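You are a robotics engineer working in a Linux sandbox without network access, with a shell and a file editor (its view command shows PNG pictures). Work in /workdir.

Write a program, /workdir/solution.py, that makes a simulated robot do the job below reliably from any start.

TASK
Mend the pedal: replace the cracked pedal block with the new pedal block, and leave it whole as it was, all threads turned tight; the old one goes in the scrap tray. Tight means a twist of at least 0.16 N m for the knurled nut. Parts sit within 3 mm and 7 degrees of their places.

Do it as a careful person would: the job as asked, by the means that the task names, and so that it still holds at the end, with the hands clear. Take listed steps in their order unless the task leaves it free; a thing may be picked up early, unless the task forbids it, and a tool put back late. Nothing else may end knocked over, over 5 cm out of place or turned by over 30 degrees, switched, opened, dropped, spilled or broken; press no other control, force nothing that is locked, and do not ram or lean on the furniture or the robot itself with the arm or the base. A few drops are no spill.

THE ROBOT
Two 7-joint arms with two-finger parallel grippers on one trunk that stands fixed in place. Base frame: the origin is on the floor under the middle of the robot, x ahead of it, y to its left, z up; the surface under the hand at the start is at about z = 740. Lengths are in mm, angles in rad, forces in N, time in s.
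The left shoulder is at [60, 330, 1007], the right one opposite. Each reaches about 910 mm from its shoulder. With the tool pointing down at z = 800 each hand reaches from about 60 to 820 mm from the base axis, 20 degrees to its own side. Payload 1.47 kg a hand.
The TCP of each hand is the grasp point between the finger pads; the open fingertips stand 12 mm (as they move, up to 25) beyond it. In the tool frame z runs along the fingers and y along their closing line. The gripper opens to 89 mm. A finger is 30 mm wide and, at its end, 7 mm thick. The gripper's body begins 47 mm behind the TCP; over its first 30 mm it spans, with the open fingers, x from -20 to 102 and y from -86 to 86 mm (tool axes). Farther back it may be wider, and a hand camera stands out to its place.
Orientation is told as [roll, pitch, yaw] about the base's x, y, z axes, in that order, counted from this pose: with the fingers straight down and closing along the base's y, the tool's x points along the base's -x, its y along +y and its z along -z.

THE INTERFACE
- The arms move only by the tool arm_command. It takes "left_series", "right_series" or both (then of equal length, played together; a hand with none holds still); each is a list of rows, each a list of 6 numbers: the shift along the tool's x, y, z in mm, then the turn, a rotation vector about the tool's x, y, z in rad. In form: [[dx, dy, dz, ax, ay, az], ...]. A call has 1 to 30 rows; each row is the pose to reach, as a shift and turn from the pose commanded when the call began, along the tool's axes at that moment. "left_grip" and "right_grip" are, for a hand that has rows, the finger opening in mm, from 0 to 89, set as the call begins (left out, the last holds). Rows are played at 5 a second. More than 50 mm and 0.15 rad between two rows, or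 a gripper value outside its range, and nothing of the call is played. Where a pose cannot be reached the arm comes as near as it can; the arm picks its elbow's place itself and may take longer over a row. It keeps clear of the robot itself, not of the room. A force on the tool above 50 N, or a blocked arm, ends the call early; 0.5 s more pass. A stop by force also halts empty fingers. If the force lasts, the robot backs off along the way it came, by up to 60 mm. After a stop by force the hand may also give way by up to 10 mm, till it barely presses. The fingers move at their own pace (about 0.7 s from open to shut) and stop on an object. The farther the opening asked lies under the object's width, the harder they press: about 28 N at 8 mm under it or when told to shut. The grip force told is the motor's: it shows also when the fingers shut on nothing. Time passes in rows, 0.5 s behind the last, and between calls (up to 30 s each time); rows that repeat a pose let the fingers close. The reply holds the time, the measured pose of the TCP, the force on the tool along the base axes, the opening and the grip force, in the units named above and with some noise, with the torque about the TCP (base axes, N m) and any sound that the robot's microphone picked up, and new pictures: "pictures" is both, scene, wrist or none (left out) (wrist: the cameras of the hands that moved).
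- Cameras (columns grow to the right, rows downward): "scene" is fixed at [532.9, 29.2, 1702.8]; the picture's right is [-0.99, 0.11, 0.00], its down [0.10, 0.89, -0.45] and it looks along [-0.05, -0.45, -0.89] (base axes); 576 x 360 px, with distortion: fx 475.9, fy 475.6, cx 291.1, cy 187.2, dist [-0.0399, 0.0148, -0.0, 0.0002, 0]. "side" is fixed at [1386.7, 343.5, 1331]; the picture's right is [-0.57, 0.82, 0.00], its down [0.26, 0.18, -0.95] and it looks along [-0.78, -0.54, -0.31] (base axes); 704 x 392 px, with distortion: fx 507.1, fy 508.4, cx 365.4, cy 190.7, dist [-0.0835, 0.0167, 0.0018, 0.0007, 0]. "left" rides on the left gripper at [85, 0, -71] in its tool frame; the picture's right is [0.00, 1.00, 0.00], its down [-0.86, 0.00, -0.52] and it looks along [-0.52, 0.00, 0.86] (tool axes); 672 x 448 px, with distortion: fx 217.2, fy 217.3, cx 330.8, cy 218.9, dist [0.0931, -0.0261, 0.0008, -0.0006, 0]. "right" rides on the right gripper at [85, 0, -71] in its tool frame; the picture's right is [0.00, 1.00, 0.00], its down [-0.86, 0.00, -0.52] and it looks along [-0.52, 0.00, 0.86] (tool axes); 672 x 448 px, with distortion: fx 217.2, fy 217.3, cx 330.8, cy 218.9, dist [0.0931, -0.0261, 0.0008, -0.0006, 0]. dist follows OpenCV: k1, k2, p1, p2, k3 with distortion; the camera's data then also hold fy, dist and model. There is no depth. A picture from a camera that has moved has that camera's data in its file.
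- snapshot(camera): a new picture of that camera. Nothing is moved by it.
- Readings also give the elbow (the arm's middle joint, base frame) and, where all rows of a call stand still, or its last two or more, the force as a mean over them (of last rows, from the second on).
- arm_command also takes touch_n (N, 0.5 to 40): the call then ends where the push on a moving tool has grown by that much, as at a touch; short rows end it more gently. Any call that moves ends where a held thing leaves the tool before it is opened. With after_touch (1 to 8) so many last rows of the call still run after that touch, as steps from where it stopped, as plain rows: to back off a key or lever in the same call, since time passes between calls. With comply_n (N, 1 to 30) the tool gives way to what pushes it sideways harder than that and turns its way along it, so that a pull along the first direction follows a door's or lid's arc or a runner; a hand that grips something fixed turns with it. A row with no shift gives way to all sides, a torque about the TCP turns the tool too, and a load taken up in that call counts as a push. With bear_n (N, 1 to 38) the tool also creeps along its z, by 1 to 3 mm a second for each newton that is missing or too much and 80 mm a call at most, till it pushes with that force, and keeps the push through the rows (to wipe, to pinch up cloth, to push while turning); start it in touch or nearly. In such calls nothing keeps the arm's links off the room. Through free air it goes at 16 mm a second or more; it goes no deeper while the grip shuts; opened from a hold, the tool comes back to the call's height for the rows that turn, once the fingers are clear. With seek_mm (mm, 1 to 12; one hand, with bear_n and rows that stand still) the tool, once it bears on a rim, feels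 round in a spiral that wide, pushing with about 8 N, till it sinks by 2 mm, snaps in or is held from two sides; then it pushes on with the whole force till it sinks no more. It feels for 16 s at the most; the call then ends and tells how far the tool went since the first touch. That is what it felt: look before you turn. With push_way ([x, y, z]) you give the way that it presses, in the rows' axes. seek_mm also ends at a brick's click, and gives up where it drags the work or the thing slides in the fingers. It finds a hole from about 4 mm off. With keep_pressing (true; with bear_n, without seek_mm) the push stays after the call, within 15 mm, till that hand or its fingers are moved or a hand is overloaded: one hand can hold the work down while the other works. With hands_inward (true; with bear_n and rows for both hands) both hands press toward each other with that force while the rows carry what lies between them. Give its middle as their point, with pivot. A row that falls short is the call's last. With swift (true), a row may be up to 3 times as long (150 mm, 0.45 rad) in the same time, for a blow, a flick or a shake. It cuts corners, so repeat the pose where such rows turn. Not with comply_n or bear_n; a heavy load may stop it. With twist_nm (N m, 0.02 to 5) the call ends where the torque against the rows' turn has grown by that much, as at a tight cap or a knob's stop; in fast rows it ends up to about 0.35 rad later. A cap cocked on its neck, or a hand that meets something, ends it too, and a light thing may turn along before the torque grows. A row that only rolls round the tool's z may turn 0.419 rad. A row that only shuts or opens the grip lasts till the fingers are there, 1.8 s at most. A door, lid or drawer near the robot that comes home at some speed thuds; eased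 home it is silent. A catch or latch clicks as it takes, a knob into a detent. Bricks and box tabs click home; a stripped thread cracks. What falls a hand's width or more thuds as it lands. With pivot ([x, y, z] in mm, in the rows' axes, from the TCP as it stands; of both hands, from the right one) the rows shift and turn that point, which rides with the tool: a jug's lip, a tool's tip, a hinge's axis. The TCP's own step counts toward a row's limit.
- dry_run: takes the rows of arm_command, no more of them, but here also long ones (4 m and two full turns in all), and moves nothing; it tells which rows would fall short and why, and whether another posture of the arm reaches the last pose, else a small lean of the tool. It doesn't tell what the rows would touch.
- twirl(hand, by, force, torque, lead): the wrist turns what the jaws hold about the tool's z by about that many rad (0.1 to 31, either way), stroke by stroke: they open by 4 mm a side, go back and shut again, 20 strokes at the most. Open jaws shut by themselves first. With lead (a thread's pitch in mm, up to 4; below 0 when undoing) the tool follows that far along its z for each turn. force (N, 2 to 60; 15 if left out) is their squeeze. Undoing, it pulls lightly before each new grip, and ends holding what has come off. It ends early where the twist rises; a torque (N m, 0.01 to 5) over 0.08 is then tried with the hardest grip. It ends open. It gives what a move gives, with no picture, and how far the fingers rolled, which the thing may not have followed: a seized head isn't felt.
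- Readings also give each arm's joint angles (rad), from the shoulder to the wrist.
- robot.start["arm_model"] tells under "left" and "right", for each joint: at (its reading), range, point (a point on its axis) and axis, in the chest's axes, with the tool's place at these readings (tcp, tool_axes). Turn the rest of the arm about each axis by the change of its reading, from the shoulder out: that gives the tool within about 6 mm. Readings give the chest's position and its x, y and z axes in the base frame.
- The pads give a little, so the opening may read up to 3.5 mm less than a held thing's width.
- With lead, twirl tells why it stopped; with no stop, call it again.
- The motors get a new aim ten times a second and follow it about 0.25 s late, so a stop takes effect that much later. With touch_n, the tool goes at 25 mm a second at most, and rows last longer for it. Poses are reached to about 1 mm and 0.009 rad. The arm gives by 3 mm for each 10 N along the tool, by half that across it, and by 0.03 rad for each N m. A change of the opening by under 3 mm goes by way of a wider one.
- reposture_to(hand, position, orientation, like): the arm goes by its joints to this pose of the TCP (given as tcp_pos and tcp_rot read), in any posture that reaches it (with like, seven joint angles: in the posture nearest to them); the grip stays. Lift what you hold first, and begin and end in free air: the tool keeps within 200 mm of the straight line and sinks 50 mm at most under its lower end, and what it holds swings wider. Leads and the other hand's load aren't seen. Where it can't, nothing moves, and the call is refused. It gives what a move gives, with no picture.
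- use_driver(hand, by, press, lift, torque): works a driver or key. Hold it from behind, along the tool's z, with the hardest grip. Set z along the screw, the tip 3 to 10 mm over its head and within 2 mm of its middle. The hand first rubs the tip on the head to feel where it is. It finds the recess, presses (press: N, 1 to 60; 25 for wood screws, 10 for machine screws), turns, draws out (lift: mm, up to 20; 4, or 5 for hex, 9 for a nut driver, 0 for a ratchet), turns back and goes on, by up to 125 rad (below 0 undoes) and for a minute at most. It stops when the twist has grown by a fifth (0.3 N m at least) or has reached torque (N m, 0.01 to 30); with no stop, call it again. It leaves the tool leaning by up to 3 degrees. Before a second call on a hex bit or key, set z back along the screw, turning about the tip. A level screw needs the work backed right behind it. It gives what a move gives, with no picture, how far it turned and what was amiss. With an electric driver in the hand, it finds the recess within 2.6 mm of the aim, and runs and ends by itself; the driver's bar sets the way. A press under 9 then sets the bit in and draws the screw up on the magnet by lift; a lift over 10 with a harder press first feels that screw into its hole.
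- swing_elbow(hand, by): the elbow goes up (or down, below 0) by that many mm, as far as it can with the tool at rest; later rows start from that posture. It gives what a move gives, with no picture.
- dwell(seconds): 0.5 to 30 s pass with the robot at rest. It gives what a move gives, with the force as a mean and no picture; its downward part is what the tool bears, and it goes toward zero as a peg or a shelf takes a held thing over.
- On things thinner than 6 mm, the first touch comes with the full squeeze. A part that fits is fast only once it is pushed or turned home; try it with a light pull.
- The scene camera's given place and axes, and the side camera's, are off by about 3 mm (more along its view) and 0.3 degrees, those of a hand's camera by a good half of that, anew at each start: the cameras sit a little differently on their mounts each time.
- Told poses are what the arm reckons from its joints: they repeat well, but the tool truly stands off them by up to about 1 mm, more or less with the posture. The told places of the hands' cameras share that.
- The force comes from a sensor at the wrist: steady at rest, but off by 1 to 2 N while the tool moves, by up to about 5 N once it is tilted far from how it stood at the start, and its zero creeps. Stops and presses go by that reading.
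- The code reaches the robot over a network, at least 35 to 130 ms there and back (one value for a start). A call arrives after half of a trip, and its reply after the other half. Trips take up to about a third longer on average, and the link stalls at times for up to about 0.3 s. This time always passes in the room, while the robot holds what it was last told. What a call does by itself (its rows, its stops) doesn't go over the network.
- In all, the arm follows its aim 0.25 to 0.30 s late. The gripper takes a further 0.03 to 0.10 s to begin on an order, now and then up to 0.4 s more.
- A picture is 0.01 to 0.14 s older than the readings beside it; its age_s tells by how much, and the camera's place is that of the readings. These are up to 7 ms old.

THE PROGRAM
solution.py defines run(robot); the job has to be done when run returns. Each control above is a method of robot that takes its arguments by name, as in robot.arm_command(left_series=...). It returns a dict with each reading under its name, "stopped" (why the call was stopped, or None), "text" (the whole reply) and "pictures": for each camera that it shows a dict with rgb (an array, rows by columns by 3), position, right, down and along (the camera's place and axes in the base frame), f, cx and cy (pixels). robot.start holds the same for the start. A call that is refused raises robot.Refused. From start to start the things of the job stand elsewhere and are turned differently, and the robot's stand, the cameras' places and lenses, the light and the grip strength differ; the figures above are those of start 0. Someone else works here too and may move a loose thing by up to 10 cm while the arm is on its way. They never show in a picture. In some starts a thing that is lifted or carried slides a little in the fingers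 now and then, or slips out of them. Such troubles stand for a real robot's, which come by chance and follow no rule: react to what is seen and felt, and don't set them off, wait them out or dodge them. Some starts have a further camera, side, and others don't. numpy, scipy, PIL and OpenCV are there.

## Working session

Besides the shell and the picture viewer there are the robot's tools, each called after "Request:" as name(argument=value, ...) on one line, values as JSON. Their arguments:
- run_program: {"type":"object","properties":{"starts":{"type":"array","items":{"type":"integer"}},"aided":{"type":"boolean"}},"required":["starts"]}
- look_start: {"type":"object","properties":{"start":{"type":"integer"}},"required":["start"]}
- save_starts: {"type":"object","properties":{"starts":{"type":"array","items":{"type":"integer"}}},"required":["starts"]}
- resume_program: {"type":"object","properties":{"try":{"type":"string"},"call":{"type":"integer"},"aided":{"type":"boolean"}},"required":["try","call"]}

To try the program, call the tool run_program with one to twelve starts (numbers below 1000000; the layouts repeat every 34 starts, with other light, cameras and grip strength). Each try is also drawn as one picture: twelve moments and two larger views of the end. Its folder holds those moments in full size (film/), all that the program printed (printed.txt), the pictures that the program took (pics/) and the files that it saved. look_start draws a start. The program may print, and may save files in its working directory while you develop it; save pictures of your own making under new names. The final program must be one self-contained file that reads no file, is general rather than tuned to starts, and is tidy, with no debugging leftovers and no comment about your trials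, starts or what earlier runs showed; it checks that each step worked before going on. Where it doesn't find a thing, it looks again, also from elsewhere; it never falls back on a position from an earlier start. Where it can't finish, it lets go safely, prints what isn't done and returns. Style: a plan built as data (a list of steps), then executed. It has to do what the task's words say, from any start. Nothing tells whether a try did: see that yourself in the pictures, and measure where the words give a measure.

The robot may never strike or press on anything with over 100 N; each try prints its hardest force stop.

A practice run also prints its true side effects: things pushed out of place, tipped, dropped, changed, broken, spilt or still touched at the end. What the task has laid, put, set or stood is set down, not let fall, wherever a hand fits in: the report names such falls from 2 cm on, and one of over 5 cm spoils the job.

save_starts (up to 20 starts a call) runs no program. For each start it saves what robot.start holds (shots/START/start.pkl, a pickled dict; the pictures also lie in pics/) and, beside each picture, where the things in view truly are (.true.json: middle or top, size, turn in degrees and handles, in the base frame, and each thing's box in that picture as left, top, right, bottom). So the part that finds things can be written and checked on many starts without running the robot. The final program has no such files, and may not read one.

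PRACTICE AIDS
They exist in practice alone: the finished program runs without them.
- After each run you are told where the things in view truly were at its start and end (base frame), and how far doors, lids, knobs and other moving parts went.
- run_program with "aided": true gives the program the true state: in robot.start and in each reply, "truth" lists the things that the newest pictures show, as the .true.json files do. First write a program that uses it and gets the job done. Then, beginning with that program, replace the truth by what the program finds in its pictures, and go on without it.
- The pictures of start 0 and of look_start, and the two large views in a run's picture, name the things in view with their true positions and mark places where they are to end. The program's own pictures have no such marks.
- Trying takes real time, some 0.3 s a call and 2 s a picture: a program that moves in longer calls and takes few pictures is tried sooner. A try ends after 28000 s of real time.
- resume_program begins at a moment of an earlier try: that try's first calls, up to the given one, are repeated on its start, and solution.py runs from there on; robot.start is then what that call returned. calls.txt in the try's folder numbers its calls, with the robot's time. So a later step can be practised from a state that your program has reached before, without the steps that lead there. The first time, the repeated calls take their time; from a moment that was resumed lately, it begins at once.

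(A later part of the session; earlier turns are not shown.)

```bash
cd /workdir && sed -n 1,480p src/p4_job.py
```

```text
# ---------------------------------------------------------------- the job

class Job:
    """What is known of the bench, and the skills that the plan's steps are made of."""

    def __init__(self, robot):
        self.robot = robot
        self.arms = [Arm(robot, side) for side in ("left", "right")]
        self.centre = self.angle = self.table = self.tray = None
        self.views, self.tray_sightings, self.failed_grips, self.guesses = [], [], [], 0
        self.parts = {part.name: part for part in (
            Part("first nut", NUT, brassy, 0.85), Part("second nut", NUT, brassy, 0.85),
            Part("end plate", PLATE, steely, 0.95), Part("cracked block", BLOCK, dingy, 0.55),
            Part("new block", BLOCK, creamy, 0.85))}

    # ---- what stands where

    @property
    def load(self):
        return next((part for part in self.parts.values() if part.place == "hand"), None)

    def level(self, point, height):
        """The point at a height over the table."""
        return at_height(point, self.centre[2] + height)

    def seat(self, name):
        """Where a part's underside belongs on the pedal."""
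        side, height = {"first nut": (1, NUT_SEAT), "second nut": (-1, NUT_SEAT), "end plate": (0, PLATE_SEAT),
                        "cracked block": (-1, BLOCK_SEAT), "new block": (-1, BLOCK_SEAT)}[name]
        return self.level(self.centre + side * ROD_OFFSET * heading(self.angle), height)

    def floors(self):
        """The pedal's base and the tray's bottom as boxes: middle, turn, half sizes and the height of the top."""
        base = [(self.centre, self.angle, (63, 44), self.centre[2] + 12)]
        return base + ([(*self.tray, TRAY_HALF, self.centre[2] + TRAY_FLOOR)] if self.tray else [])

    def pedal_boxes(self, on_top):
        """Boxes round the pedal and its clamp or, for work on its top, only round what rises above the blocks."""
        covered = self.parts["end plate"].place == "pedal"
        boxes = [(self.centre, (30, 34), 52), (self.centre, (50, 15), NUT_TOP if covered else STUD_TOP)]
        if on_top:
            boxes = [(self.centre, (9, 9), CAP_TOP)] * covered
            boxes += [(self.seat(nut.name), *(((11, 11), NUT_TOP) if nut.place == "pedal" else ((4, 4), STUD_TOP)))
                      for nut in self.parts.values() if nut.kind is NUT]
        return [(middle, self.angle, half, self.centre[2] + top) for middle, half, top in boxes]

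    def things(self, but=None):
        """Boxes round the pedal and the parts that stand about."""
        standing = [(part.foot, part.turn, part.kind.half, part.top[2]) for part in self.parts.values()
                    if part.place in ("table", "tray") and part is not but]
        return self.pedal_boxes(but and self.is_over_blocks(but.middle)) + standing

    def obstacles(self, but=None):
        boxes = self.floors() + self.things(but)
        if self.tray:
            middle, turn = self.tray
            for across, (reach, run) in enumerate((TRAY_HALF, TRAY_HALF[::-1])):
                normal = turn + across * np.pi / 2
                boxes += [(middle + side * (reach - 1.5) * heading(normal), normal, (3.5, run + 2),
                           self.centre[2] + TRAY_RIM) for side in (-1, 1)]
        return boxes

    def is_over_blocks(self, point):
        return point[2] > self.centre[2] + PLATE_SEAT

    def floor_under(self, point):
        if self.is_over_blocks(point):
            return self.centre[2] + PLATE_SEAT
        tops = [box[3] for box in self.floors() if prism_gap(at_height(point, 0)[None], *box)[0] < 0]
        return max(tops, default=self.centre[2])

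    def room(self, points):
        """The radius of free table round the places under these points."""
        gaps = [prism_gap(points, centre, turn, half, np.inf) for centre, turn, half, _ in self.obstacles()]
        return np.minimum.reduce([self.table.bare(points), *gaps])

    def clearance(self, points, but=None, floor=0.0):
        """How far points that lie over the table, or over a higher floor, keep from all that rises above it."""
        if points[:, 2].min() < max(self.centre[2], floor) + 1:
            return 0.0
        gaps = [prism_gap(points, *box).min() for box in self.obstacles(but) if box[3] > floor]
        return min([*gaps, self.table.leaflet_gap(points).min()])

    def look(self):
        """Takes a picture and notes the places of the loose things that it shows; returns those parts."""
        view = self.arm.look()
        self.note_tray(view)
        return view, self.note_parts(view)

    def note_tray(self, view):
        """Fits the tray to this sighting and the best earlier ones, unless it has been moved since."""
        sighting = TraySighting(view, self.centre)
        if sighting.share > 0.4:
            fresh = fit_tray([sighting], sighting.pose)
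            if self.tray is None or sighting.blue_inside(*self.tray) < 0.88 * sighting.blue_inside(*fresh):
                self.tray, self.tray_sightings = fresh, []
            self.tray_sightings = sorted(self.tray_sightings, key=lambda old: -old.share)[:4] + [sighting]
            self.tray = fit_tray(self.tray_sightings, self.tray, fresh)

    def has_footing(self, point):
        """Whether a part could stand on the table there; the pedal and the leaflet's drawings look much like parts."""
        foot = self.level(point, 0)[None]
        return min(self.table.leaflet_gap(foot)[0], prism_gap(foot, *self.floors()[0])[0]) > 3

    def note_parts(self, view):
        seen = []
        for kind in (NUT, PLATE, BLOCK):
            parts = [part for part in self.parts.values() if part.kind is kind and part.place in ("table", "unseen")
                     and part.name != "cracked block"]
            if not parts:
                continue
            height = kind.holes[0][2]
            found = [find for find in kind.see(view, self.level(view.origin, height), 300) if self.has_footing(find[0])]
            pairs = sorted((apart(point, part.foot) + 150 * (part.place == "unseen") * max(1.5 - score, 0), k, n)
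                           for k, (point, _, score) in enumerate(found) for n, part in enumerate(parts))
            taken = set()
            for _, k, n in pairs:
                part, (point, turn, score) = parts[n], found[k]
                distance = apart(point, part.foot)
                expected = part.place == "table" and distance < 5
                if k in taken or part in seen or score < kind.sure * (0.55 if expected else 1):
                    continue
                if part.place == "unseen" or distance < 130:
                    turn = part.turn + wrap(turn - part.turn, 2 * np.pi / kind.turns) * (kind is not NUT)
                    part.put("table", self.level(point, 0), turned(UP, turn))
                    taken.add(k)
                    seen.append(part)
        return seen

    # ---- moving about

    def go(self, position, rotation, **options):
        if not self.arm.move(position, rotation, **options):
            self.check_load()
            raise Setback(f"the arm was stopped: {self.arm.stopped}")

    def travel_height(self):
        load, hang = self.load, FINGER_TIP
        if load:
            postures = self.arm.rotation, FINGERS_DOWN, load.setting_axes
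            hang = max(hang, *(-(load.points @ axes[2]).min() for axes in postures))
        return self.centre[2] + NUT_TOP + 18 + hang

    def rise(self):
        arm, height = self.arm, self.travel_height()
        if arm.position[2] < height - 8:
            self.go(at_height(arm.aim, height), arm.aim_rotation, step=20)

    def travel(self, point, rotation, grip=None, height=0.0):
        """Rises, and goes to hover over a point; on the way the fingers point down."""
        arm = self.arm
        self.rise()
        goal = at_height(point, max(self.travel_height(), self.centre[2] + height))
        swept = hand_points(arm.width)
        while goal[2] < self.centre[2] + 260 and min(
                self.table.leaflet_gap(at_height(place, goal[2]) + swept @ pointing_down(yaw).T).min()
                for place in (goal, arm.position) for yaw in np.arange(8) * np.pi / 4) < 10:
            goal[2] += 20
        if goal[2] > arm.position[2] + 15 and apart(goal, arm.position) > 5:
            self.go(at_height(arm.aim, goal[2]), arm.aim_rotation)
        if is_leaned(arm.rotation):
            self.go(arm.aim, pointing_down(yaw_of(arm.rotation)))
        if not arm.sweep(goal, pointing_down(yaw_of(rotation)) if is_leaned(rotation) else rotation, grip):
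            self.check_load()
            raise Setback(f"the arm was stopped: {arm.stopped}")
        if is_leaned(rotation):
            self.go(goal, rotation)
        self.check_load()
        if not arm.is_at(*arm.within_reach(goal, rotation), 15):
            self.table.rule_out(point)
            raise Setback("the hand doesn't get to its place")

    def lower(self, position, rotation, guarded=25.0):
        """Goes down to a pose, the last stretch feeling its way."""
        self.go(at_height(position, min(self.arm.aim[2], position[2] + guarded)), rotation, step=11)
        if guarded:
            self.go(position, rotation, step=5, touch_n=6)

    def feel_down(self, position, rotation, step=1.5, force=3.0):
        """Goes on down toward a pose; tells whether something was met."""
        met = not self.arm.move(position, rotation, step=step, touch_n=force)
        self.check_load()
        return met

    def handiest(self, point, yaw, turns, toward=0.0):
        """Of the yaws that are alike to a part, the one that brings the wrist nearest to an angle."""
        return min(yaw + np.arange(turns) * 2 * np.pi / turns,
                   key=lambda choice: abs(wrap(choice - self.arm.easy_yaw(point)) - toward))

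    def lookouts(self, middle, spread):
        """A place and three more round it to look from, all in reach and before the leaflet."""
        shoulder, bearing, places = self.arm.shoulder, self.arm.bearing, []
        for point in (middle, *(middle + spread * heading(bearing(middle) + turn) for turn in (1.7, -1.7, np.pi))):
            point = self.level(shoulder + np.clip(apart(point, shoulder), 280, 660) * heading(bearing(point)), 0)
            places.append(point - max(30 - self.table.leaflet_gap(point[None])[0], 0) * self.table.to_leaflet)
        return places

    def new_guess(self):
        """A place to begin a search from: the pedal's at first, then ever other ones round it."""
        self.guesses += 1
        return self.centre + 100 * (self.guesses > 1) * heading(2.4 * self.guesses)

    def hover_to_see(self, point, height=220.0):
        yaw = self.arm.easy_yaw(point)
        self.travel(point + 40 * heading(yaw), pointing_down(yaw), height=height)
        return self.look()

    # ---- holding things

    def has_hold(self, width):
        return -3.0 < self.arm.width - width < 2.0

    def check_load(self):
        part, arm = self.load, self.arm
        if part and not self.has_hold(part.width):
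            seat = self.seat(part.name)
            if apart(arm.position, seat) < 6 and part.release is None:
                part.put("pedal", seat, turned(UP, self.angle))
            else:
                part.put("lost", self.level(arm.position, 0), STANDING)
            raise Setback(f"the {part.name} has left the fingers")

    def shut_on(self, part, width, leeway=0.0):
        """Shuts the fingers; they must stop at the width, or within a share of it."""
        self.arm.grip(0)
        if not self.has_hold(width) and abs(self.arm.width - width) > leeway * width:
            self.arm.grip(min(max(width, self.arm.width) + 14, 89))
            part.put("lost", self.level(part.middle, 0), STANDING)
            raise Setback(f"the fingers missed the {part.name}")

    def take_hold(self, part):
        """Grips a standing part and notes how it sits between the fingers, which have centred it."""
        arm = self.arm
        self.shut_on(part, part.kind.width)
        if part.place == "table":
            view, kind = arm.look(), part.kind
            found = [find_bore(view, part.foot + part.axes @ hole, kind.hole_radius, 5) for hole in kind.holes]
            if min(contrast for _, contrast in found) > 0.25:
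                holes_seen = np.array([point for point, _ in found])
                part.foot = at_height(holes_seen.mean(0), part.foot[2])
                if len(found) == 2:
                    part.axes = turned(UP, np.arctan2(*(holes_seen[1] - holes_seen[0])[1::-1]))
        if part.kind is BLOCK:
            yaw = yaw_of(arm.rotation)
            part.axes = turned(UP, yaw + np.round((part.turn - yaw) / (np.pi / 2)) * np.pi / 2)
        part.hold((part.foot - arm.position) @ arm.rotation * [1, 0, 1], arm.rotation.T @ part.axes, part.kind.width)

    def pose_for(self, part, place, yaw):
        """The tool's pose, at a yaw, that has the held part resting on a place."""
        rotation = turned(UP, yaw - yaw_of(part.setting_axes)) @ part.setting_axes
        lowest = min((part.points @ rotation[2]).min(), (hand_points(part.width + 14) @ rotation[2]).min() - 2)
        return place - at_height(rotation @ part.middle, lowest), rotation

    def yaw_to_fit(self, part):
        """The tool's yaw that has the held part in line with the pedal."""
        return self.handiest(self.seat(part.name), self.angle + yaw_of(part.axes.T) * (part.kind is PLATE), 2)

    def let_go(self, part, place, spare=13):
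        arm = self.arm
        part.put(place, arm.position + arm.rotation @ part.foot, arm.rotation @ part.axes)
        if place == "table":
            part.put("table" if part.release is None else "lost", self.level(part.foot, 0), turned(UP, part.turn))
        arm.grip(part.width + spare)
        self.go(arm.aim + (part.kind.depth + 8) * UP, arm.aim_rotation, step=10)

    def grip_pose(self, part, yaw, lean=0.0, depth=None):
        rotation = pointing_down(yaw, lean)
        depth = (depth or part.kind.depth) - 10 * abs(np.sin(lean))
        return part.top - depth * UP - FINGER_TIP * rotation[:, 2], rotation

    def best_grip(self, part):
        """The grip in reach that best keeps clear of the other things; leaned or shallow only where needed."""
        kind, choices = part.kind, []
        hand = hand_points(kind.width + 14)
        depths = (kind.depth, 20, 12) if kind is BLOCK else (kind.depth,)
        for yaw in part.turn + np.pi / 2 * (kind is PLATE) + np.arange(kind.turns) * 2 * np.pi / kind.turns:
            twist = wrap(yaw - self.arm.easy_yaw(part.foot))
            for lean, depth in product((0, -0.15, 0.15, -0.3, 0.3, -0.45, 0.45), depths):
                position, rotation = self.grip_pose(part, yaw, lean, depth)
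                if abs(twist) < 2.5 and self.arm.slack(position, rotation) > 6:
                    gap = self.clearance(position + hand @ rotation.T, part)
                    awkward = 45 + 60 * abs(lean) + kind.depth - depth if lean or depth < kind.depth else 0
                    if gap > 3:
                        choices.append((400 / min(gap, 40) + 5 * twist ** 2 + awkward, yaw, lean, depth))
        if not choices:
            part.place = "fallen"
            raise Setback(f"the {part.name} stands where the hand can't take it as usual")
        return min(choices)[1:]

    def search(self, part):
        """Looks for a standing part where it was last, then from places all round."""
        for point in self.lookouts(part.foot, 110):
            if part in self.hover_to_see(point)[1]:
                return
            part.place = "unseen"
        part.place = "lost"
        raise Setback(f"the {part.name} isn't seen standing anywhere")

    def pick_up(self, part):
        """Takes a part from the table; tells whether it is held straight and deep.

        A part that doesn't show on the way down, but does at the same place from elsewhere, is taken at that place.
        """
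        opening, confirmed = part.kind.width + 14, False
        for _ in range(4):
            yaw, lean, depth = self.best_grip(part)
            planned = part.foot.copy()
            position, rotation = self.grip_pose(part, yaw, lean, depth)
            self.travel(position, rotation, opening)
            for hover in (None, depth + 25):
                if hover:
                    self.lower(position + hover * UP, rotation, 0)
                turn = part.turn
                if part not in self.look()[1] and not confirmed:
                    part.place = "unseen"
                    self.put_by(part)
                    confirmed = apart(part.foot, planned) < 5
                    break
                if apart(part.foot, planned) > 8 or abs(part.turn - turn) > 0.2:
                    break
                yaw += part.turn - turn
                position, rotation = self.grip_pose(part, yaw, lean, depth)
            else:
                self.lower(position, rotation, depth + 25)
                self.take_hold(part)
                self.go(position + 20 * UP, rotation, step=7)
                return not lean and depth == part.kind.depth
        raise Setback(f"the {part.name} doesn't keep its place")

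    def free_spot(self, part):
        """A bare place near the pedal, and the tool's yaw, to put the held part down and take it again.

        A part that will still lie goes crosswise to the arm, where the hand can lean either way to stand it up.
        A nut, which rolls when it falls, keeps back from the table's open edge.
        """
        arm, choices = self.arm, []
        spots = grid(self.centre, 240, 12).reshape(-1, 3)
        spots = spots[np.linalg.norm(spots - self.centre, axis=1) < 240 - part.kind.half[0]]
        room = self.room(spots)
        reach = np.array([arm.slack(at_height(spot, self.travel_height()), pointing_down(0)) for spot in spots])
        toward_edge = np.maximum((self.centre - spots) @ self.table.to_leaflet - 15, 0)
        costs = (0.15 * np.linalg.norm(spots - self.centre, axis=1) + 2 * np.maximum(part.kind.half[0] + 40 - room, 0)
                 + np.maximum(20 - reach, 0) + 0.8 * toward_edge * (part.kind is NUT))
        hand, grip_height = hand_points(part.width + 14), part.kind.height - part.kind.depth + FINGER_TIP
        will_stand = (part.setting_axes @ part.axes)[2, 2] > 0.3
        for k in sorted(np.flatnonzero(room > part.kind.half[1] + 14), key=costs.take):
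            for twist in np.arange(-1.5, 1.6, 0.5) if will_stand else (-1.5, 1.5):
                yaw = arm.easy_yaw(spots[k]) + twist
                position, rotation = self.pose_for(part, spots[k], yaw)
                margin = self.room(position + part.points @ rotation.T).min()
                if margin > 10 and arm.slack(position, rotation) > 6:
                    setting = position + hand @ rotation.T
                    taking = spots[k] + grip_height * UP + hand @ pointing_down(yaw).T
                    gap = min(self.clearance(setting), self.clearance(taking))
                    over_unknown = np.sum((self.table.bare(setting) == 0) & (setting[:, 2] < spots[k][2] + 50))
                    if gap > 8:
                        choices.append((costs[k] + 600 / min(gap, 40) + 300 / min(margin, 30) + 3 * twist ** 2
                                        + 1.5 * over_unknown, k, yaw))
            if len(choices) > 120:
                break
        if not choices:
            raise Setback(f"there is no room for the {part.name}")
        _, k, yaw = min(choices)
        return spots[k], yaw

    def set_down(self, part, spot, yaw, place):
        position, rotation = self.pose_for(part, spot, yaw)
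        self.lower(position + (part.kind.depth + 6) * UP, rotation, 0)
        if not self.feel_down(position - 14 * UP, rotation, 2.5):
            self.table.rule_out(spot)
            raise Setback(f"nothing is felt under the {part.name}")
        self.let_go(part, place)

    def set_aside(self, part):
        spot, yaw = self.free_spot(part)
        self.travel(*self.pose_for(part, spot, yaw))
        self.look()
        if self.room(spot[None])[0] < part.kind.half[1] + 8:
            raise Setback(f"the place for the {part.name} is no longer free")
        self.set_down(part, spot, yaw, "table")

    def put_by(self, part):
        """Ends with the part standing on the table, wherever and however it is now."""
        for _ in range(5):
            if part.place == "hand":
                self.set_aside(part)
            if part.place == "unseen":
                self.search(part)
            if part.place == "lost":
                self.find_fallen(part)
            if part.place == "table":
                return
            self.take_fallen(part, part.kind.rests)
        raise Setback(f"the {part.name} doesn't stay standing")

    def fetch(self, part):
        """Ends with the part straight in the hand, after taking a new grip at a free place if need be."""
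        for _ in range(3):
            self.put_by(part)
            if self.pick_up(part):
                return
        raise Setback(f"the {part.name} can't be gripped straight")

    # ---- parts that have fallen

    def look_round(self, point, lowest):
        """Views of a point from three sides, from as little above a height as the things round it allow."""
        views, hand = [], hand_points(60)
        for twist in (-1.9, 0.0, 1.9):
            rotation = pointing_down(self.arm.easy_yaw(point) + twist)
            self.travel(point, rotation, 60, lowest)
            for height in np.arange(lowest, self.arm.position[2] - self.centre[2] - 15, 15):
                if self.clearance(self.level(point, height) + hand @ rotation.T) > 15:
                    self.lower(self.level(point, height), rotation)
                    break
            views.append(self.arm.look())
            self.note_tray(views[-1])
        return views

    def silhouettes(self, views, part):
        known = [self.level(middle, 0) + cuboid(*half, top - self.centre[2]) @ turned(UP, turn).T
                 for middle, turn, half, top in self.things(part)]
        return Silhouettes(views, part, known)

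    def could_hold(self, points, last):
        """Whether a fallen part could lie there, in reach: where the table was bare, at the pedal or in the tray."""
        near = [prism_gap(points, *box) < 45 for box in self.floors() + [(last, 0.0, (20, 20), last[2])]]
        reach = np.linalg.norm((points - self.arm.shoulder)[:, :2], axis=1)
        open_to_hand = (reach > 180) & (reach < 800) & (self.table.leaflet_gap(points) > 5)
        bare = [self.table.bare(points - back * self.table.to_leaflet) > 0 for back in (0, 16)]
        return np.any(bare + near, axis=0) & open_to_hand

    def fit_on_pedal(self, part):
        """The pose in which a part may lie on top of the pedal, where the plate can't turn over: score, foot, axes."""
        nuts = [nut for nut in self.parts.values() if nut.kind is NUT and nut.place == "pedal"]
        views = self.look_round(self.centre, NUT_TOP + 35 + part.kind.half[0])
        close = Silhouettes(views, part, [nut.points for nut in nuts])
        lies = [STANDING] if part.kind is PLATE else part.kind.lies
        fits = [close.fit(self.centre + along * heading(self.angle), lambda _: self.centre[2] + PLATE_SEAT, lies)
                for along in (-30, -15, 15, 30)]
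        return max(((score * all(apart(foot, nut.foot) > 15 for nut in nuts), foot, axes) for score, foot, axes in fits),
                   key=lambda fit: fit[0])

    def find_fallen(self, part):
        """Looks for a lost part on top of the pedal and round it. The bare seat looks much like one that is taken."""
        seat, seated = self.seat(part.name), False
        if part.kind is not BLOCK and apart(part.foot, self.centre) < 105:
            score, foot, axes = self.fit_on_pedal(part)
            if score > part.sure - 0.1 and apart(foot, self.centre) < 50:
                seated = np.linalg.norm(foot - seat) < 4 or (part.kind is NUT and apart(foot, seat) < 4)
                if not seated:
                    return part.put("fallen", foot, axes)
        if self.find_below(part):
            return None
        if seated:
            part.put("pedal", seat, turned(UP, self.angle))
            raise Setback(f"the {part.name} is back on the pedal")
        part.put("unseen", self.new_guess(), STANDING)
        raise Setback(f"the {part.name} is nowhere to be seen")

    def find_below(self, part):
        """Looks for a part that may lie in any way: first from high up, then closely at the likeliest places."""
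        last, tried = self.level(part.foot, 0), []
        for lookout in self.lookouts(last, 180):
            far = self.silhouettes(self.look_round(lookout, 220), part)
            spots = [last, *far.spots(lookout, lambda points: self.could_hold(points, last))]
            fits = [far.fit(spot, self.floor_under) for spot in spots]
            for score, foot, axes in sorted(fits, key=lambda fit: -fit[0]):
                guess = replace(part, foot=foot, axes=axes)
                untried = all(apart(guess.middle, place) > 25 for place in tried)
                if score > 0.75 * part.sure and untried and self.could_hold(guess.middle[None], last)[0]:
                    tried.append(guess.middle)
                    if self.confirm_fallen(part, guess):
                        return True
        return False

    def confirm_fallen(self, part, guess):
```

```bash
cd /workdir && sed -n 480,960p src/p4_job.py
```

```text
    def confirm_fallen(self, part, guess):
        """Looks closely and notes the part's pose, if it is there. Only a low view tells a nut's ends apart."""
        table = self.centre[2]
        views = self.look_round(guess.middle, guess.points[:, 2].max() - table + 48)
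        score, foot, axes = self.silhouettes(views, part).fit(guess.middle, self.floor_under)
        if score > part.sure:
            part.put("fallen", foot, axes)
            certain = part.kind is not NUT or min(view.origin[2] for view in views) < table + 165
            if certain and axes[2, 2] > 0.99 and foot[2] < table + 3:
                part.put("table", self.level(foot, 0), turned(UP, part.turn))
        return score > part.sure

    def grips_on(self, part):
        """The grips on a fallen part that keep clear of other things: cost, pose, opening, and the part as held."""
        floor = self.floor_under(part.middle)
        steepest = max(min(abs(part.axes[2] @ line) for _, line, _ in part.holds) + 0.1, 0.25)
        openings = ((16, 0.0), (9, 0.0), (16, -0.22), (16, 0.22))
        for pose, (own_point, own_line, width), side, (spare, skew) in product(
                part.alike_poses(), part.holds, (-1, 1), openings):
            point, line = pose.foot + pose.axes @ own_point, pose.axes @ own_line
            yaw = np.arctan2(line[1], line[0]) + side * np.pi / 2 + skew
            twist = wrap(yaw - self.arm.easy_yaw(point))
            if abs(line[2]) > steepest or abs(twist) > 2.85:
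                continue
            squared = turned(heading(yaw), side * np.arcsin(line[2])) @ turned(UP, skew) @ pose.axes
            for lean, shift in product(np.arange(-12, 13) * 0.09, (0, -9, 9)):
                rotation = pointing_down(yaw, lean)
                tips = point + shift * rotation[:, 0]
                depth = min(8.0, (tips[2] - floor - 2 - 15 * abs(np.sin(lean))) / np.cos(lean))
                depth = min(depth, 4.0) if own_point[2] > 0.95 * part.kind.height else depth
                position = tips + (depth - FINGER_TIP) * rotation[:, 2]
                if depth < 4 or self.arm.slack(position, rotation) < 6:
                    continue
                gap = self.clearance(position + hand_points(width + spare) @ rotation.T, part, floor)
                if gap > -0.8:
                    held = replace(part)
                    held.hold((point - squared @ own_point - position) @ rotation, rotation.T @ squared, width)
                    awkward = 3 * twist ** 2 + 20 * abs(lean) + 200 * max(abs(lean) - 0.55, 0) + 500 / spare
                    insecure = 100 / depth + width + 5 * abs(shift) + 150 * abs(skew)
                    cost = 500 / min(gap + 1, 31) + awkward + insecure + 0.3 * np.linalg.norm(point - part.middle)
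                    yield cost, (position, rotation), width + spare, held

    def best_way_to_take(self, part, rests):
        """The grip on a fallen part that lets it be set down at the best of these tilts; or None.

        Grips much like one that has just failed come last.
        """
        least, best = np.inf, None
        for cost, pose, opening, held in sorted(self.grips_on(part), key=lambda grip: grip[0]):
            cost += 700 * sum(pose_distance(*pose, *failed) < 15 for failed in self.failed_grips)
            if cost < least:
                more, held.release = release_for(held, pose[1], rests)
                if cost + more < least:
                    least, best = cost + more, (pose, opening, held)
        return best

    def take_fallen(self, part, rests):
        way = self.best_way_to_take(part, rests)
        over = part.points[:, 2].max() - self.floor_under(part.middle) + 8
        part.place = "lost"
        if way is None:
            raise Setback(f"the hand has no way to the {part.name}")
        (position, rotation), opening, held = way
        self.failed_grips.append((position, rotation))
        self.travel(position, rotation, opening)
        met = self.feel_down(position + over * UP, rotation, 5.0, 7.0) or self.feel_down(position, rotation, 2.5, 5.0)
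        if met and self.arm.position[2] > position[2] + 3:
            raise Setback(f"the fingers don't get down round the {part.name}")
        self.shut_on(part, held.width, 0.45)
        self.failed_grips.clear()
        part.hold(held.foot, held.axes, self.arm.width, held.release)
        self.go(position + 20 * UP, rotation, step=7)

    # ---- at the pedal

    def bring_over_seat(self, part, yaw):
        """Holds the part so high over the rods that it clears them even if it has slid in the fingers."""
        pose = self.pose_for(part, self.level(self.seat(part.name), STUD_TOP + part.kind.depth), yaw)
        self.travel(*pose)
        self.lower(*pose, 0)

    def lower_round(self, part, position, rotation, guarded):
        """Lowers the open fingers round a part on the pedal. A loose one that is in their way must be looked for."""
        self.lower(position + guarded * UP, rotation, 0)
        if self.feel_down(position, rotation, 5.0, 6.0):
            if part.kind is PLATE or (part.kind is NUT and part.turned_in < 3):
                part.put("lost", self.level(part.foot, 0), STANDING)
            raise Setback(f"the fingers don't get down round the {part.name}")

    def touch_cap(self):
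        """The height of the end plate's cap, as the fingertips feel it."""
        rotation = pointing_down(self.handiest(self.centre, self.angle, 2))
        cap = self.level(self.centre, CAP_TOP + FINGER_TIP)
        self.travel(cap, rotation, 10)
        self.lower(cap + 14 * UP, rotation, 0)
        self.feel_down(cap + 5 * UP, rotation, 4.0) or self.feel_down(cap - 8 * UP, rotation, 1.0)
        felt = self.arm.position[2] - FINGER_TIP if self.arm.stopped else -np.inf
        self.rise()
        return felt

    # ---- steps: finding things

    def use(self, arm):
        """Works with this arm from here on, with the other one out of its way."""
        for other in self.arms:
            if other is not arm:
                other.move(at_height(other.shoulder + [220, 0, 0], TABLE + 420), other.rotation)
                arm.reading = other.reading
        self.arm = arm

    def find_pedal(self):
        views = [View(picture, name in ("left", "right")) for name, picture in self.robot.start["pictures"].items()]
        for lookout in ((450, 400), (450, -400), (550, 50), None):
            for centre, _, _ in pedal_candidates(views, np.array([450, 0, 0]), 750, 2.5):
                arm = min(self.arms, key=lambda choice: apart(choice.shoulder, centre))
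                if 250 < apart(arm.shoulder, centre) < 760:
                    view = self.look_from_above(arm, centre)
                    bores = see_pedal(view, at_height(centre, TABLE + NUT_TOP), 110)
                    if bores is not None:
                        self.centre = at_height(bores.mean(0), TABLE)
                        self.angle = np.arctan2(*(bores[1] - bores[0])[1::-1])
                        self.views = [view]
                        self.table = TableMap(self.views, self.centre)
                        return
            if lookout:
                arm = min(self.arms, key=lambda choice: apart(choice.shoulder, lookout))
                views = [self.look_from_above(arm, lookout, 380),
                         View(self.robot.snapshot(camera="scene")["pictures"]["scene"])]
        raise Setback("the pedal is nowhere to be seen")

    def look_from_above(self, arm, point, height=300):
        self.use(arm)
        if not arm.sweep(at_height(point, TABLE + height), pointing_down(arm.easy_yaw(point))):
            raise Setback(f"the arm was stopped: {arm.stopped}")
        return arm.look()

    def measure_pedal(self):
        """Sees the pedal from three sides, new ones each time, which shows how the camera sits; feels its height."""
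        arm, sightings = self.arm, []
        first = self.angle + 0.15 * (len(self.views) - 1) - arm.easy_yaw(self.centre)
        for twist in sorted(sorted(wrap(first + np.arange(4) * np.pi / 2), key=abs)[:3]):
            self.travel(self.centre, pointing_down(arm.easy_yaw(self.centre) + twist), 60, NUT_TOP + 52)
            view = arm.look()
            self.views.append(view)
            bores = see_pedal(view, self.level(self.centre, NUT_TOP), 60)
            if bores is not None:
                sightings.append((view, bores[np.argsort(bores @ heading(self.angle))]))
        if len(sightings) < 2:
            raise Setback("the nuts don't show from two sides")
        floor = self.touch_cap() - CAP_TOP
        if abs(floor - self.centre[2]) > 6:
            raise Setback("the pedal's cap isn't felt where it should be")
        middle, self.angle, arm.mount_error, misfit = fit_pedal(sightings, self.centre, self.angle, floor + NUT_TOP)
        self.centre = at_height(middle, floor)
        if misfit > 2.5:
            raise Setback("the views of the pedal disagree")
        for view in self.views:
            view.correct(arm.mount_error)

    def find_cracked_block(self):
        """Turns the pedal's direction so that it points away from the darker block."""
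        along = heading(self.angle)
        across = np.cross(UP, along)
        view = max(self.views[1:], key=lambda choice: abs((choice.origin - self.centre) @ across))
        face = self.level(self.centre + 12 * np.sign((view.origin - self.centre) @ across) * across, 85)
        patch = grid(face, 7, 1, np.column_stack([along, 3 * UP]))
        ahead, behind = (np.median(view.sample(patch + side * ROD_OFFSET * along)[..., LIGHT]) for side in (1, -1))
        if abs(ahead - behind) < 0.15:
            raise Setback("neither block looks cracked")
        self.angle += np.pi * (ahead < behind)
        for name in ("first nut", "second nut", "end plate", "cracked block"):
            self.parts[name].put("pedal", self.seat(name), turned(UP, self.angle))
            self.parts[name].turned_in = THREAD

    def survey_table(self):
        """Maps the bare table, and finds the new block and the tray."""
        self.table = TableMap(self.views, self.centre)
        block = self.parts["new block"]
        block.put("unseen", self.new_guess(), STANDING)
        for view in self.views[::-1]:
            self.note_tray(view)
            self.note_parts(view)
        if block.place == "unseen":
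            self.search(block)
        for lookout in self.lookouts(self.centre, 140)[1:]:
            if not self.tray:
                self.hover_to_see(lookout, 280)
        if not self.tray:
            raise Setback("the scrap tray is nowhere to be seen")

    # ---- steps: the nuts

    def over_nut(self, nut, tips):
        """The tool's position over a nut's stud with the fingertips at a height."""
        return self.level(self.seat(nut.name), tips + FINGER_TIP)

    def reach_round_nut(self, nut, offset):
        """Brings the open fingers down round a seated nut, across the pedal but for offset, clear of the cap."""
        rotation = pointing_down(self.handiest(self.seat(nut.name), self.angle, 2) + offset)
        position = self.over_nut(nut, NUT_TOP - 11.5)
        self.travel(position, rotation, 31)
        self.lower_round(nut, position, rotation, 20)

    def stroke(self, nut, sense, grip, rewind=True, **options):
        """Rolls the open fingers back, just above the cap, then turns the nut through the wrist's range."""
        arm = self.arm
        if rewind:
            position, _ = arm.within_reach(self.over_nut(nut, CAP_TOP + 2 - 0.4 * sense), pointing_down(0))
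            centred = arm.row_to(position, arm.aim_rotation)
            if not arm.roll(-sense * WRIST_RANGE - arm.twist, before=[STILL, centred], grip=30):
                raise Setback(f"the fingers caught: {arm.stopped}")
        twist = arm.twist
        arm.roll(sense * WRIST_RANGE - twist, 0.41 if rewind else 0.3, 1.0, [STILL], grip=grip, **options)
        if arm.width < NUT.width - 3:
            self.check_load()
            raise Setback(f"the {nut.name} isn't between the fingers")
        nut.turned_in -= arm.twist - twist
        return abs(arm.twist - twist)

    def comes_away(self, lift):
        """Pulls lightly at the held nut; tells whether it follows."""
        arm = self.arm
        return arm.move(arm.aim + lift * UP, arm.aim_rotation, step=1.5, touch_n=3.5) and self.has_hold(NUT.width)

    def unscrew(self, nut):
        """Ends with the nut in the hand, above its stud."""
        arm = self.arm
        self.reach_round_nut(nut, -0.6)
        self.shut_on(nut, NUT.width)
        arm.roll(1.2, step=0.2)
        while nut.turned_in > -THREAD:
            self.stroke(nut, 1, 12)
            hold = arm.position
            if nut.turned_in < 8 and self.comes_away(9):
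                nut.turned_in = 0.0
                return nut.hold([0, 0, hold[2] - self.centre[2] - STUD_TOP + 1.5], FINGERS_DOWN, NUT.width)
        raise Setback(f"the {nut.name} doesn't come off")

    def take_off_nut(self, name):
        nut = self.parts[name]
        if nut.place == "pedal":
            self.unscrew(nut)
        self.put_by(nut)

    def start_thread(self, nut):
        """Sets the held nut on its stud and turns it till a light pull doesn't lift it."""
        arm, seat = self.arm, self.seat(nut.name)
        yaw = arm.easy_yaw(seat) + 2.0
        self.bring_over_seat(nut, yaw)
        if not self.feel_down(*self.pose_for(nut, self.level(seat, NUT_SEAT + 1), yaw), 1.2):
            raise Setback(f"the {nut.name} doesn't meet its stud")
        arm.move(arm.aim - UP, arm.aim_rotation, hold=1)
        self.stroke(nut, -1, None, rewind=False, twist_nm=0.12)
        if self.comes_away(5):
            nut.turned_in = 0.0
            raise Setback(f"the {nut.name}'s thread hasn't caught")
        self.check_load()
        nut.put("pedal", seat, STANDING)

    def put_on_nut(self, name):
        nut, arm = self.parts[name], self.arm
        if nut.place == "pedal" and nut.turned_in < 3:
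            self.unscrew(nut)
        if nut.place == "pedal":
            self.reach_round_nut(nut, 0.0)
            self.shut_on(nut, NUT.width)
        else:
            self.fetch(nut)
            self.start_thread(nut)
        stops = 0
        for _ in range(18):
            angle = self.stroke(nut, -1, 18, twist_nm=0.07)
            stops = stops + 1 if arm.stopped else 0
            if stops > 1 and angle < 1.3:
                break
        arm.grip(31)
        if not 0.6 * THREAD < nut.turned_in < 2 * THREAD:
            nut.turned_in = 0.0
            raise Setback(f"the {name} doesn't come down on the plate")

    def tighten(self, name):
        """Turns the nut till the twist is reached twice; fingers that slip before that are asked for less and less."""
        nut, stops = self.parts[name], 0
        for torque in TIGHTENING:
            self.reach_round_nut(nut, 0.65)
            self.arm.twirl(1.3, torque)
            stops += "rose to the torque" in str(self.arm.stopped)
            self.arm.grip(32)
            if stops == 2:
                break
        if not stops:
            raise Setback(f"the {name} doesn't get tight")

    # ---- steps: the plate and the blocks

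    def lift_off(self, part):
        """Grips a part that sits on the pedal's rods, and draws it off them."""
        yaw = self.handiest(part.foot, self.angle + np.pi / 2 * (part.kind is PLATE), 2)
        position, rotation = self.grip_pose(part, yaw)
        self.travel(position, rotation, part.kind.width + 11)
        self.lower_round(part, position, rotation, part.kind.depth + 14)
        self.take_hold(part)
        self.draw_off(part, position, rotation)

    def draw_off(self, part, position, rotation):
        """Lifts the held part gently off the rods, straight up from the tool's pose at its seat, or puts it back."""
        arm, seat = self.arm, self.seat(part.name)
        above = position + (self.level(seat, STUD_TOP + 6) - seat)
        if not arm.move(above, rotation, step=4, touch_n=10) or not self.has_hold(part.width):
            self.feel_down(position, rotation, 4.0, 6.0)
            part.put("pedal", seat, turned(UP, self.angle))
            arm.grip(part.width + 11)
            raise Setback(f"the {part.name} doesn't come off the rods")

    def take_off_plate(self, name):
        plate = self.parts[name]
        if plate.place == "pedal":
            self.lift_off(plate)
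        self.put_by(plate)

    def take_off_block(self, name):
        if self.parts[name].place == "pedal":
            self.lift_off(self.parts[name])

    def scrap(self, name):
        block = self.parts[name]
        self.take_off_block(name)
        if block.place != "hand":
            self.find_fallen(block)
            self.take_fallen(block, BLOCK.rests[:1] if block.axes[2, 2] > 0.9 else BLOCK.rests[1:])
        self.set_down(block, *self.bring_over_tray(block), "tray")
        self.rise()
        view, _ = self.look()
        if apart(self.tray[0], block.middle) > 40 or blueness(view.sample(circle(block.middle, 6))).mean() > 0.5:
            block.place = "lost"
            raise Setback(f"the {name} isn't seen in the tray")

    def bring_over_tray(self, part):
        """Follows the tray till the held part is close over its middle; gives that place and the tool's yaw."""
        arm, hand = self.arm, hand_points(38)

        def cost(twist):
            position, rotation = self.pose_for(part, middle, arm.easy_yaw(middle) + twist)
            gap = self.clearance(position + hand @ rotation.T, floor=middle[2])
            return 600 / np.clip(gap, 0.1, 40) + 3 * twist ** 2

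        for leeway in (12, 12, 18, 25):
            middle = self.level(self.tray[0], TRAY_FLOOR)
            yaw = arm.easy_yaw(middle) + min(np.arange(-2.0, 2.1, 0.25), key=cost)
            position, rotation = self.pose_for(part, middle, yaw)
            self.travel(position, rotation)
            self.look()
            if apart(self.tray[0], middle) < leeway:
                self.lower(position + 55 * UP, rotation, 0)
                self.look()
            if apart(self.tray[0], middle) < leeway:
                return middle, yaw
        raise Setback("the scrap tray doesn't keep its place")

    def slide_on(self, part):
        """Threads the held part onto the rods and lowers it to its seat, feeling round wherever it catches.

        A part that has slid in the fingers meets its seat early: a low stop counts if feeling round leads no deeper.
        """
        arm, seat = self.arm, self.seat(part.name)
        yaw = self.yaw_to_fit(part)
        position, rotation = self.pose_for(part, seat, yaw)
        self.bring_over_seat(part, yaw)
        line, rods, caught = position, self.centre[2] + STUD_TOP - seat[2], np.inf
        for goal, step, force in [(rods - 7, 1.5, 3.0), (10, 3.5, 5.0), (10, 3.5, 7.0)] + [(-7, 1.5, 5.0)] * 3:
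            target = at_height(line, position[2] + goal)
            if arm.position[2] > target[2] + 2 and self.feel_down(target, rotation, step, force):
                to_go = arm.position[2] - position[2]
                if to_go > rods + 8:
                    part.foot = part.foot + [0, 0, to_go - rods]
                    raise Setback(f"the {part.name} has slid in the fingers")
                if to_go < 4 or caught - 2 < to_go < part.kind.depth - 3:
                    self.let_go(part, "pedal", 11)
                    return part.put("pedal", seat, turned(UP, self.angle))
                arm.command([STILL] * 2, bear_n=6, seek_mm=5)
                line, caught = arm.aim, to_go
                self.check_load()
        self.go(at_height(position, arm.aim[2]), rotation, step=2)
        self.draw_off(part, position, rotation)
        raise Setback(f"the {part.name} doesn't go down on the rods")

    def put_on(self, name):
        part = self.parts[name]
        if part.place == "pedal":
            self.lift_off(part)
        else:
            self.fetch(part)
        self.slide_on(part)
        if part.kind is PLATE and abs(self.touch_cap() - self.centre[2] - CAP_TOP) > 2.5:
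            raise Setback("the end plate doesn't lie on the blocks")

    # ---- steps: finishing

    def check_pedal(self):
        for yaw in (self.angle + np.pi / 2, self.angle):
            self.travel(self.centre, pointing_down(self.handiest(self.centre, yaw, 2)), 60, 210)
            bores = see_pedal(self.arm.look(), self.level(self.centre, NUT_TOP), 60)
            if bores is not None and apart(bores.mean(0), self.centre) < 2:
                return
        raise Setback("the nuts don't sit as they did")

    def withdraw(self):
        """Lifts the hand high over the pedal and back toward the shoulder."""
        point = self.centre - 40 * heading(self.arm.bearing(self.centre))
        self.travel(point, pointing_down(self.arm.easy_yaw(point)), height=320)

    def leave_safely(self):
        """Puts down what the hand holds, and lifts the hand clear."""
        if self.load:
            self.set_aside(self.load)
        elif self.table:
            self.arm.grip(max(self.arm.width, 31))
        if self.table:
            self.rise()


# ---------------------------------------------------------------- the plan

@dataclass(frozen=True)
class Step:
    """A step of the plan; the later ones can't be done without a vital one."""
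    what: str
    skill: object
    arguments: tuple = ()
    vital: bool = True


PLAN = [
    Step("find the pedal", Job.find_pedal),
    Step("measure the pedal", Job.measure_pedal),
    Step("tell which block is cracked", Job.find_cracked_block),
    Step("find the new block, the tray and room on the table", Job.survey_table),
    Step("take off the first nut", Job.take_off_nut, ("first nut",)),
    Step("take off the second nut", Job.take_off_nut, ("second nut",)),
    Step("take off the end plate", Job.take_off_plate, ("end plate",)),
    Step("take off the cracked block", Job.take_off_block, ("cracked block",)),
    Step("put the cracked block in the scrap tray", Job.scrap, ("cracked block",), vital=False),
    Step("put on the new block", Job.put_on, ("new block",)),
    Step("put on the end plate", Job.put_on, ("end plate",)),
    Step("screw on the second nut", Job.put_on_nut, ("second nut",)),
    Step("screw on the first nut", Job.put_on_nut, ("first nut",)),
    Step("tighten the first nut", Job.tighten, ("first nut",), vital=False),
    Step("tighten the second nut", Job.tighten, ("second nut",), vital=False),
    Step("check the pedal", Job.check_pedal, vital=False),
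    Step("lift the hand clear", Job.withdraw),
]
LET_GO = Step("let go safely", Job.leave_safely)
ATTEMPTS = 10


def attempt(job, step):
    """Runs a step until it has worked; tells whether it has."""
    for _ in range(ATTEMPTS):
        try:
            step.skill(job, *step.arguments)
            return True
        except (Setback, job.robot.Refused) as trouble:
            print(f"{step.what}: {trouble}")
    return False


def run(robot):
    job, undone = Job(robot), []
    for number, step in enumerate(PLAN):
        if not attempt(job, step):
            attempt(job, LET_GO)
            undone += PLAN[number:] if step.vital else [step]
            if step.vital:
                break
    if undone:
        print("Not done:", "; ".join(step.what for step in undone))
    else:
        print("The pedal is mended, and the cracked block is in the scrap tray.")
```

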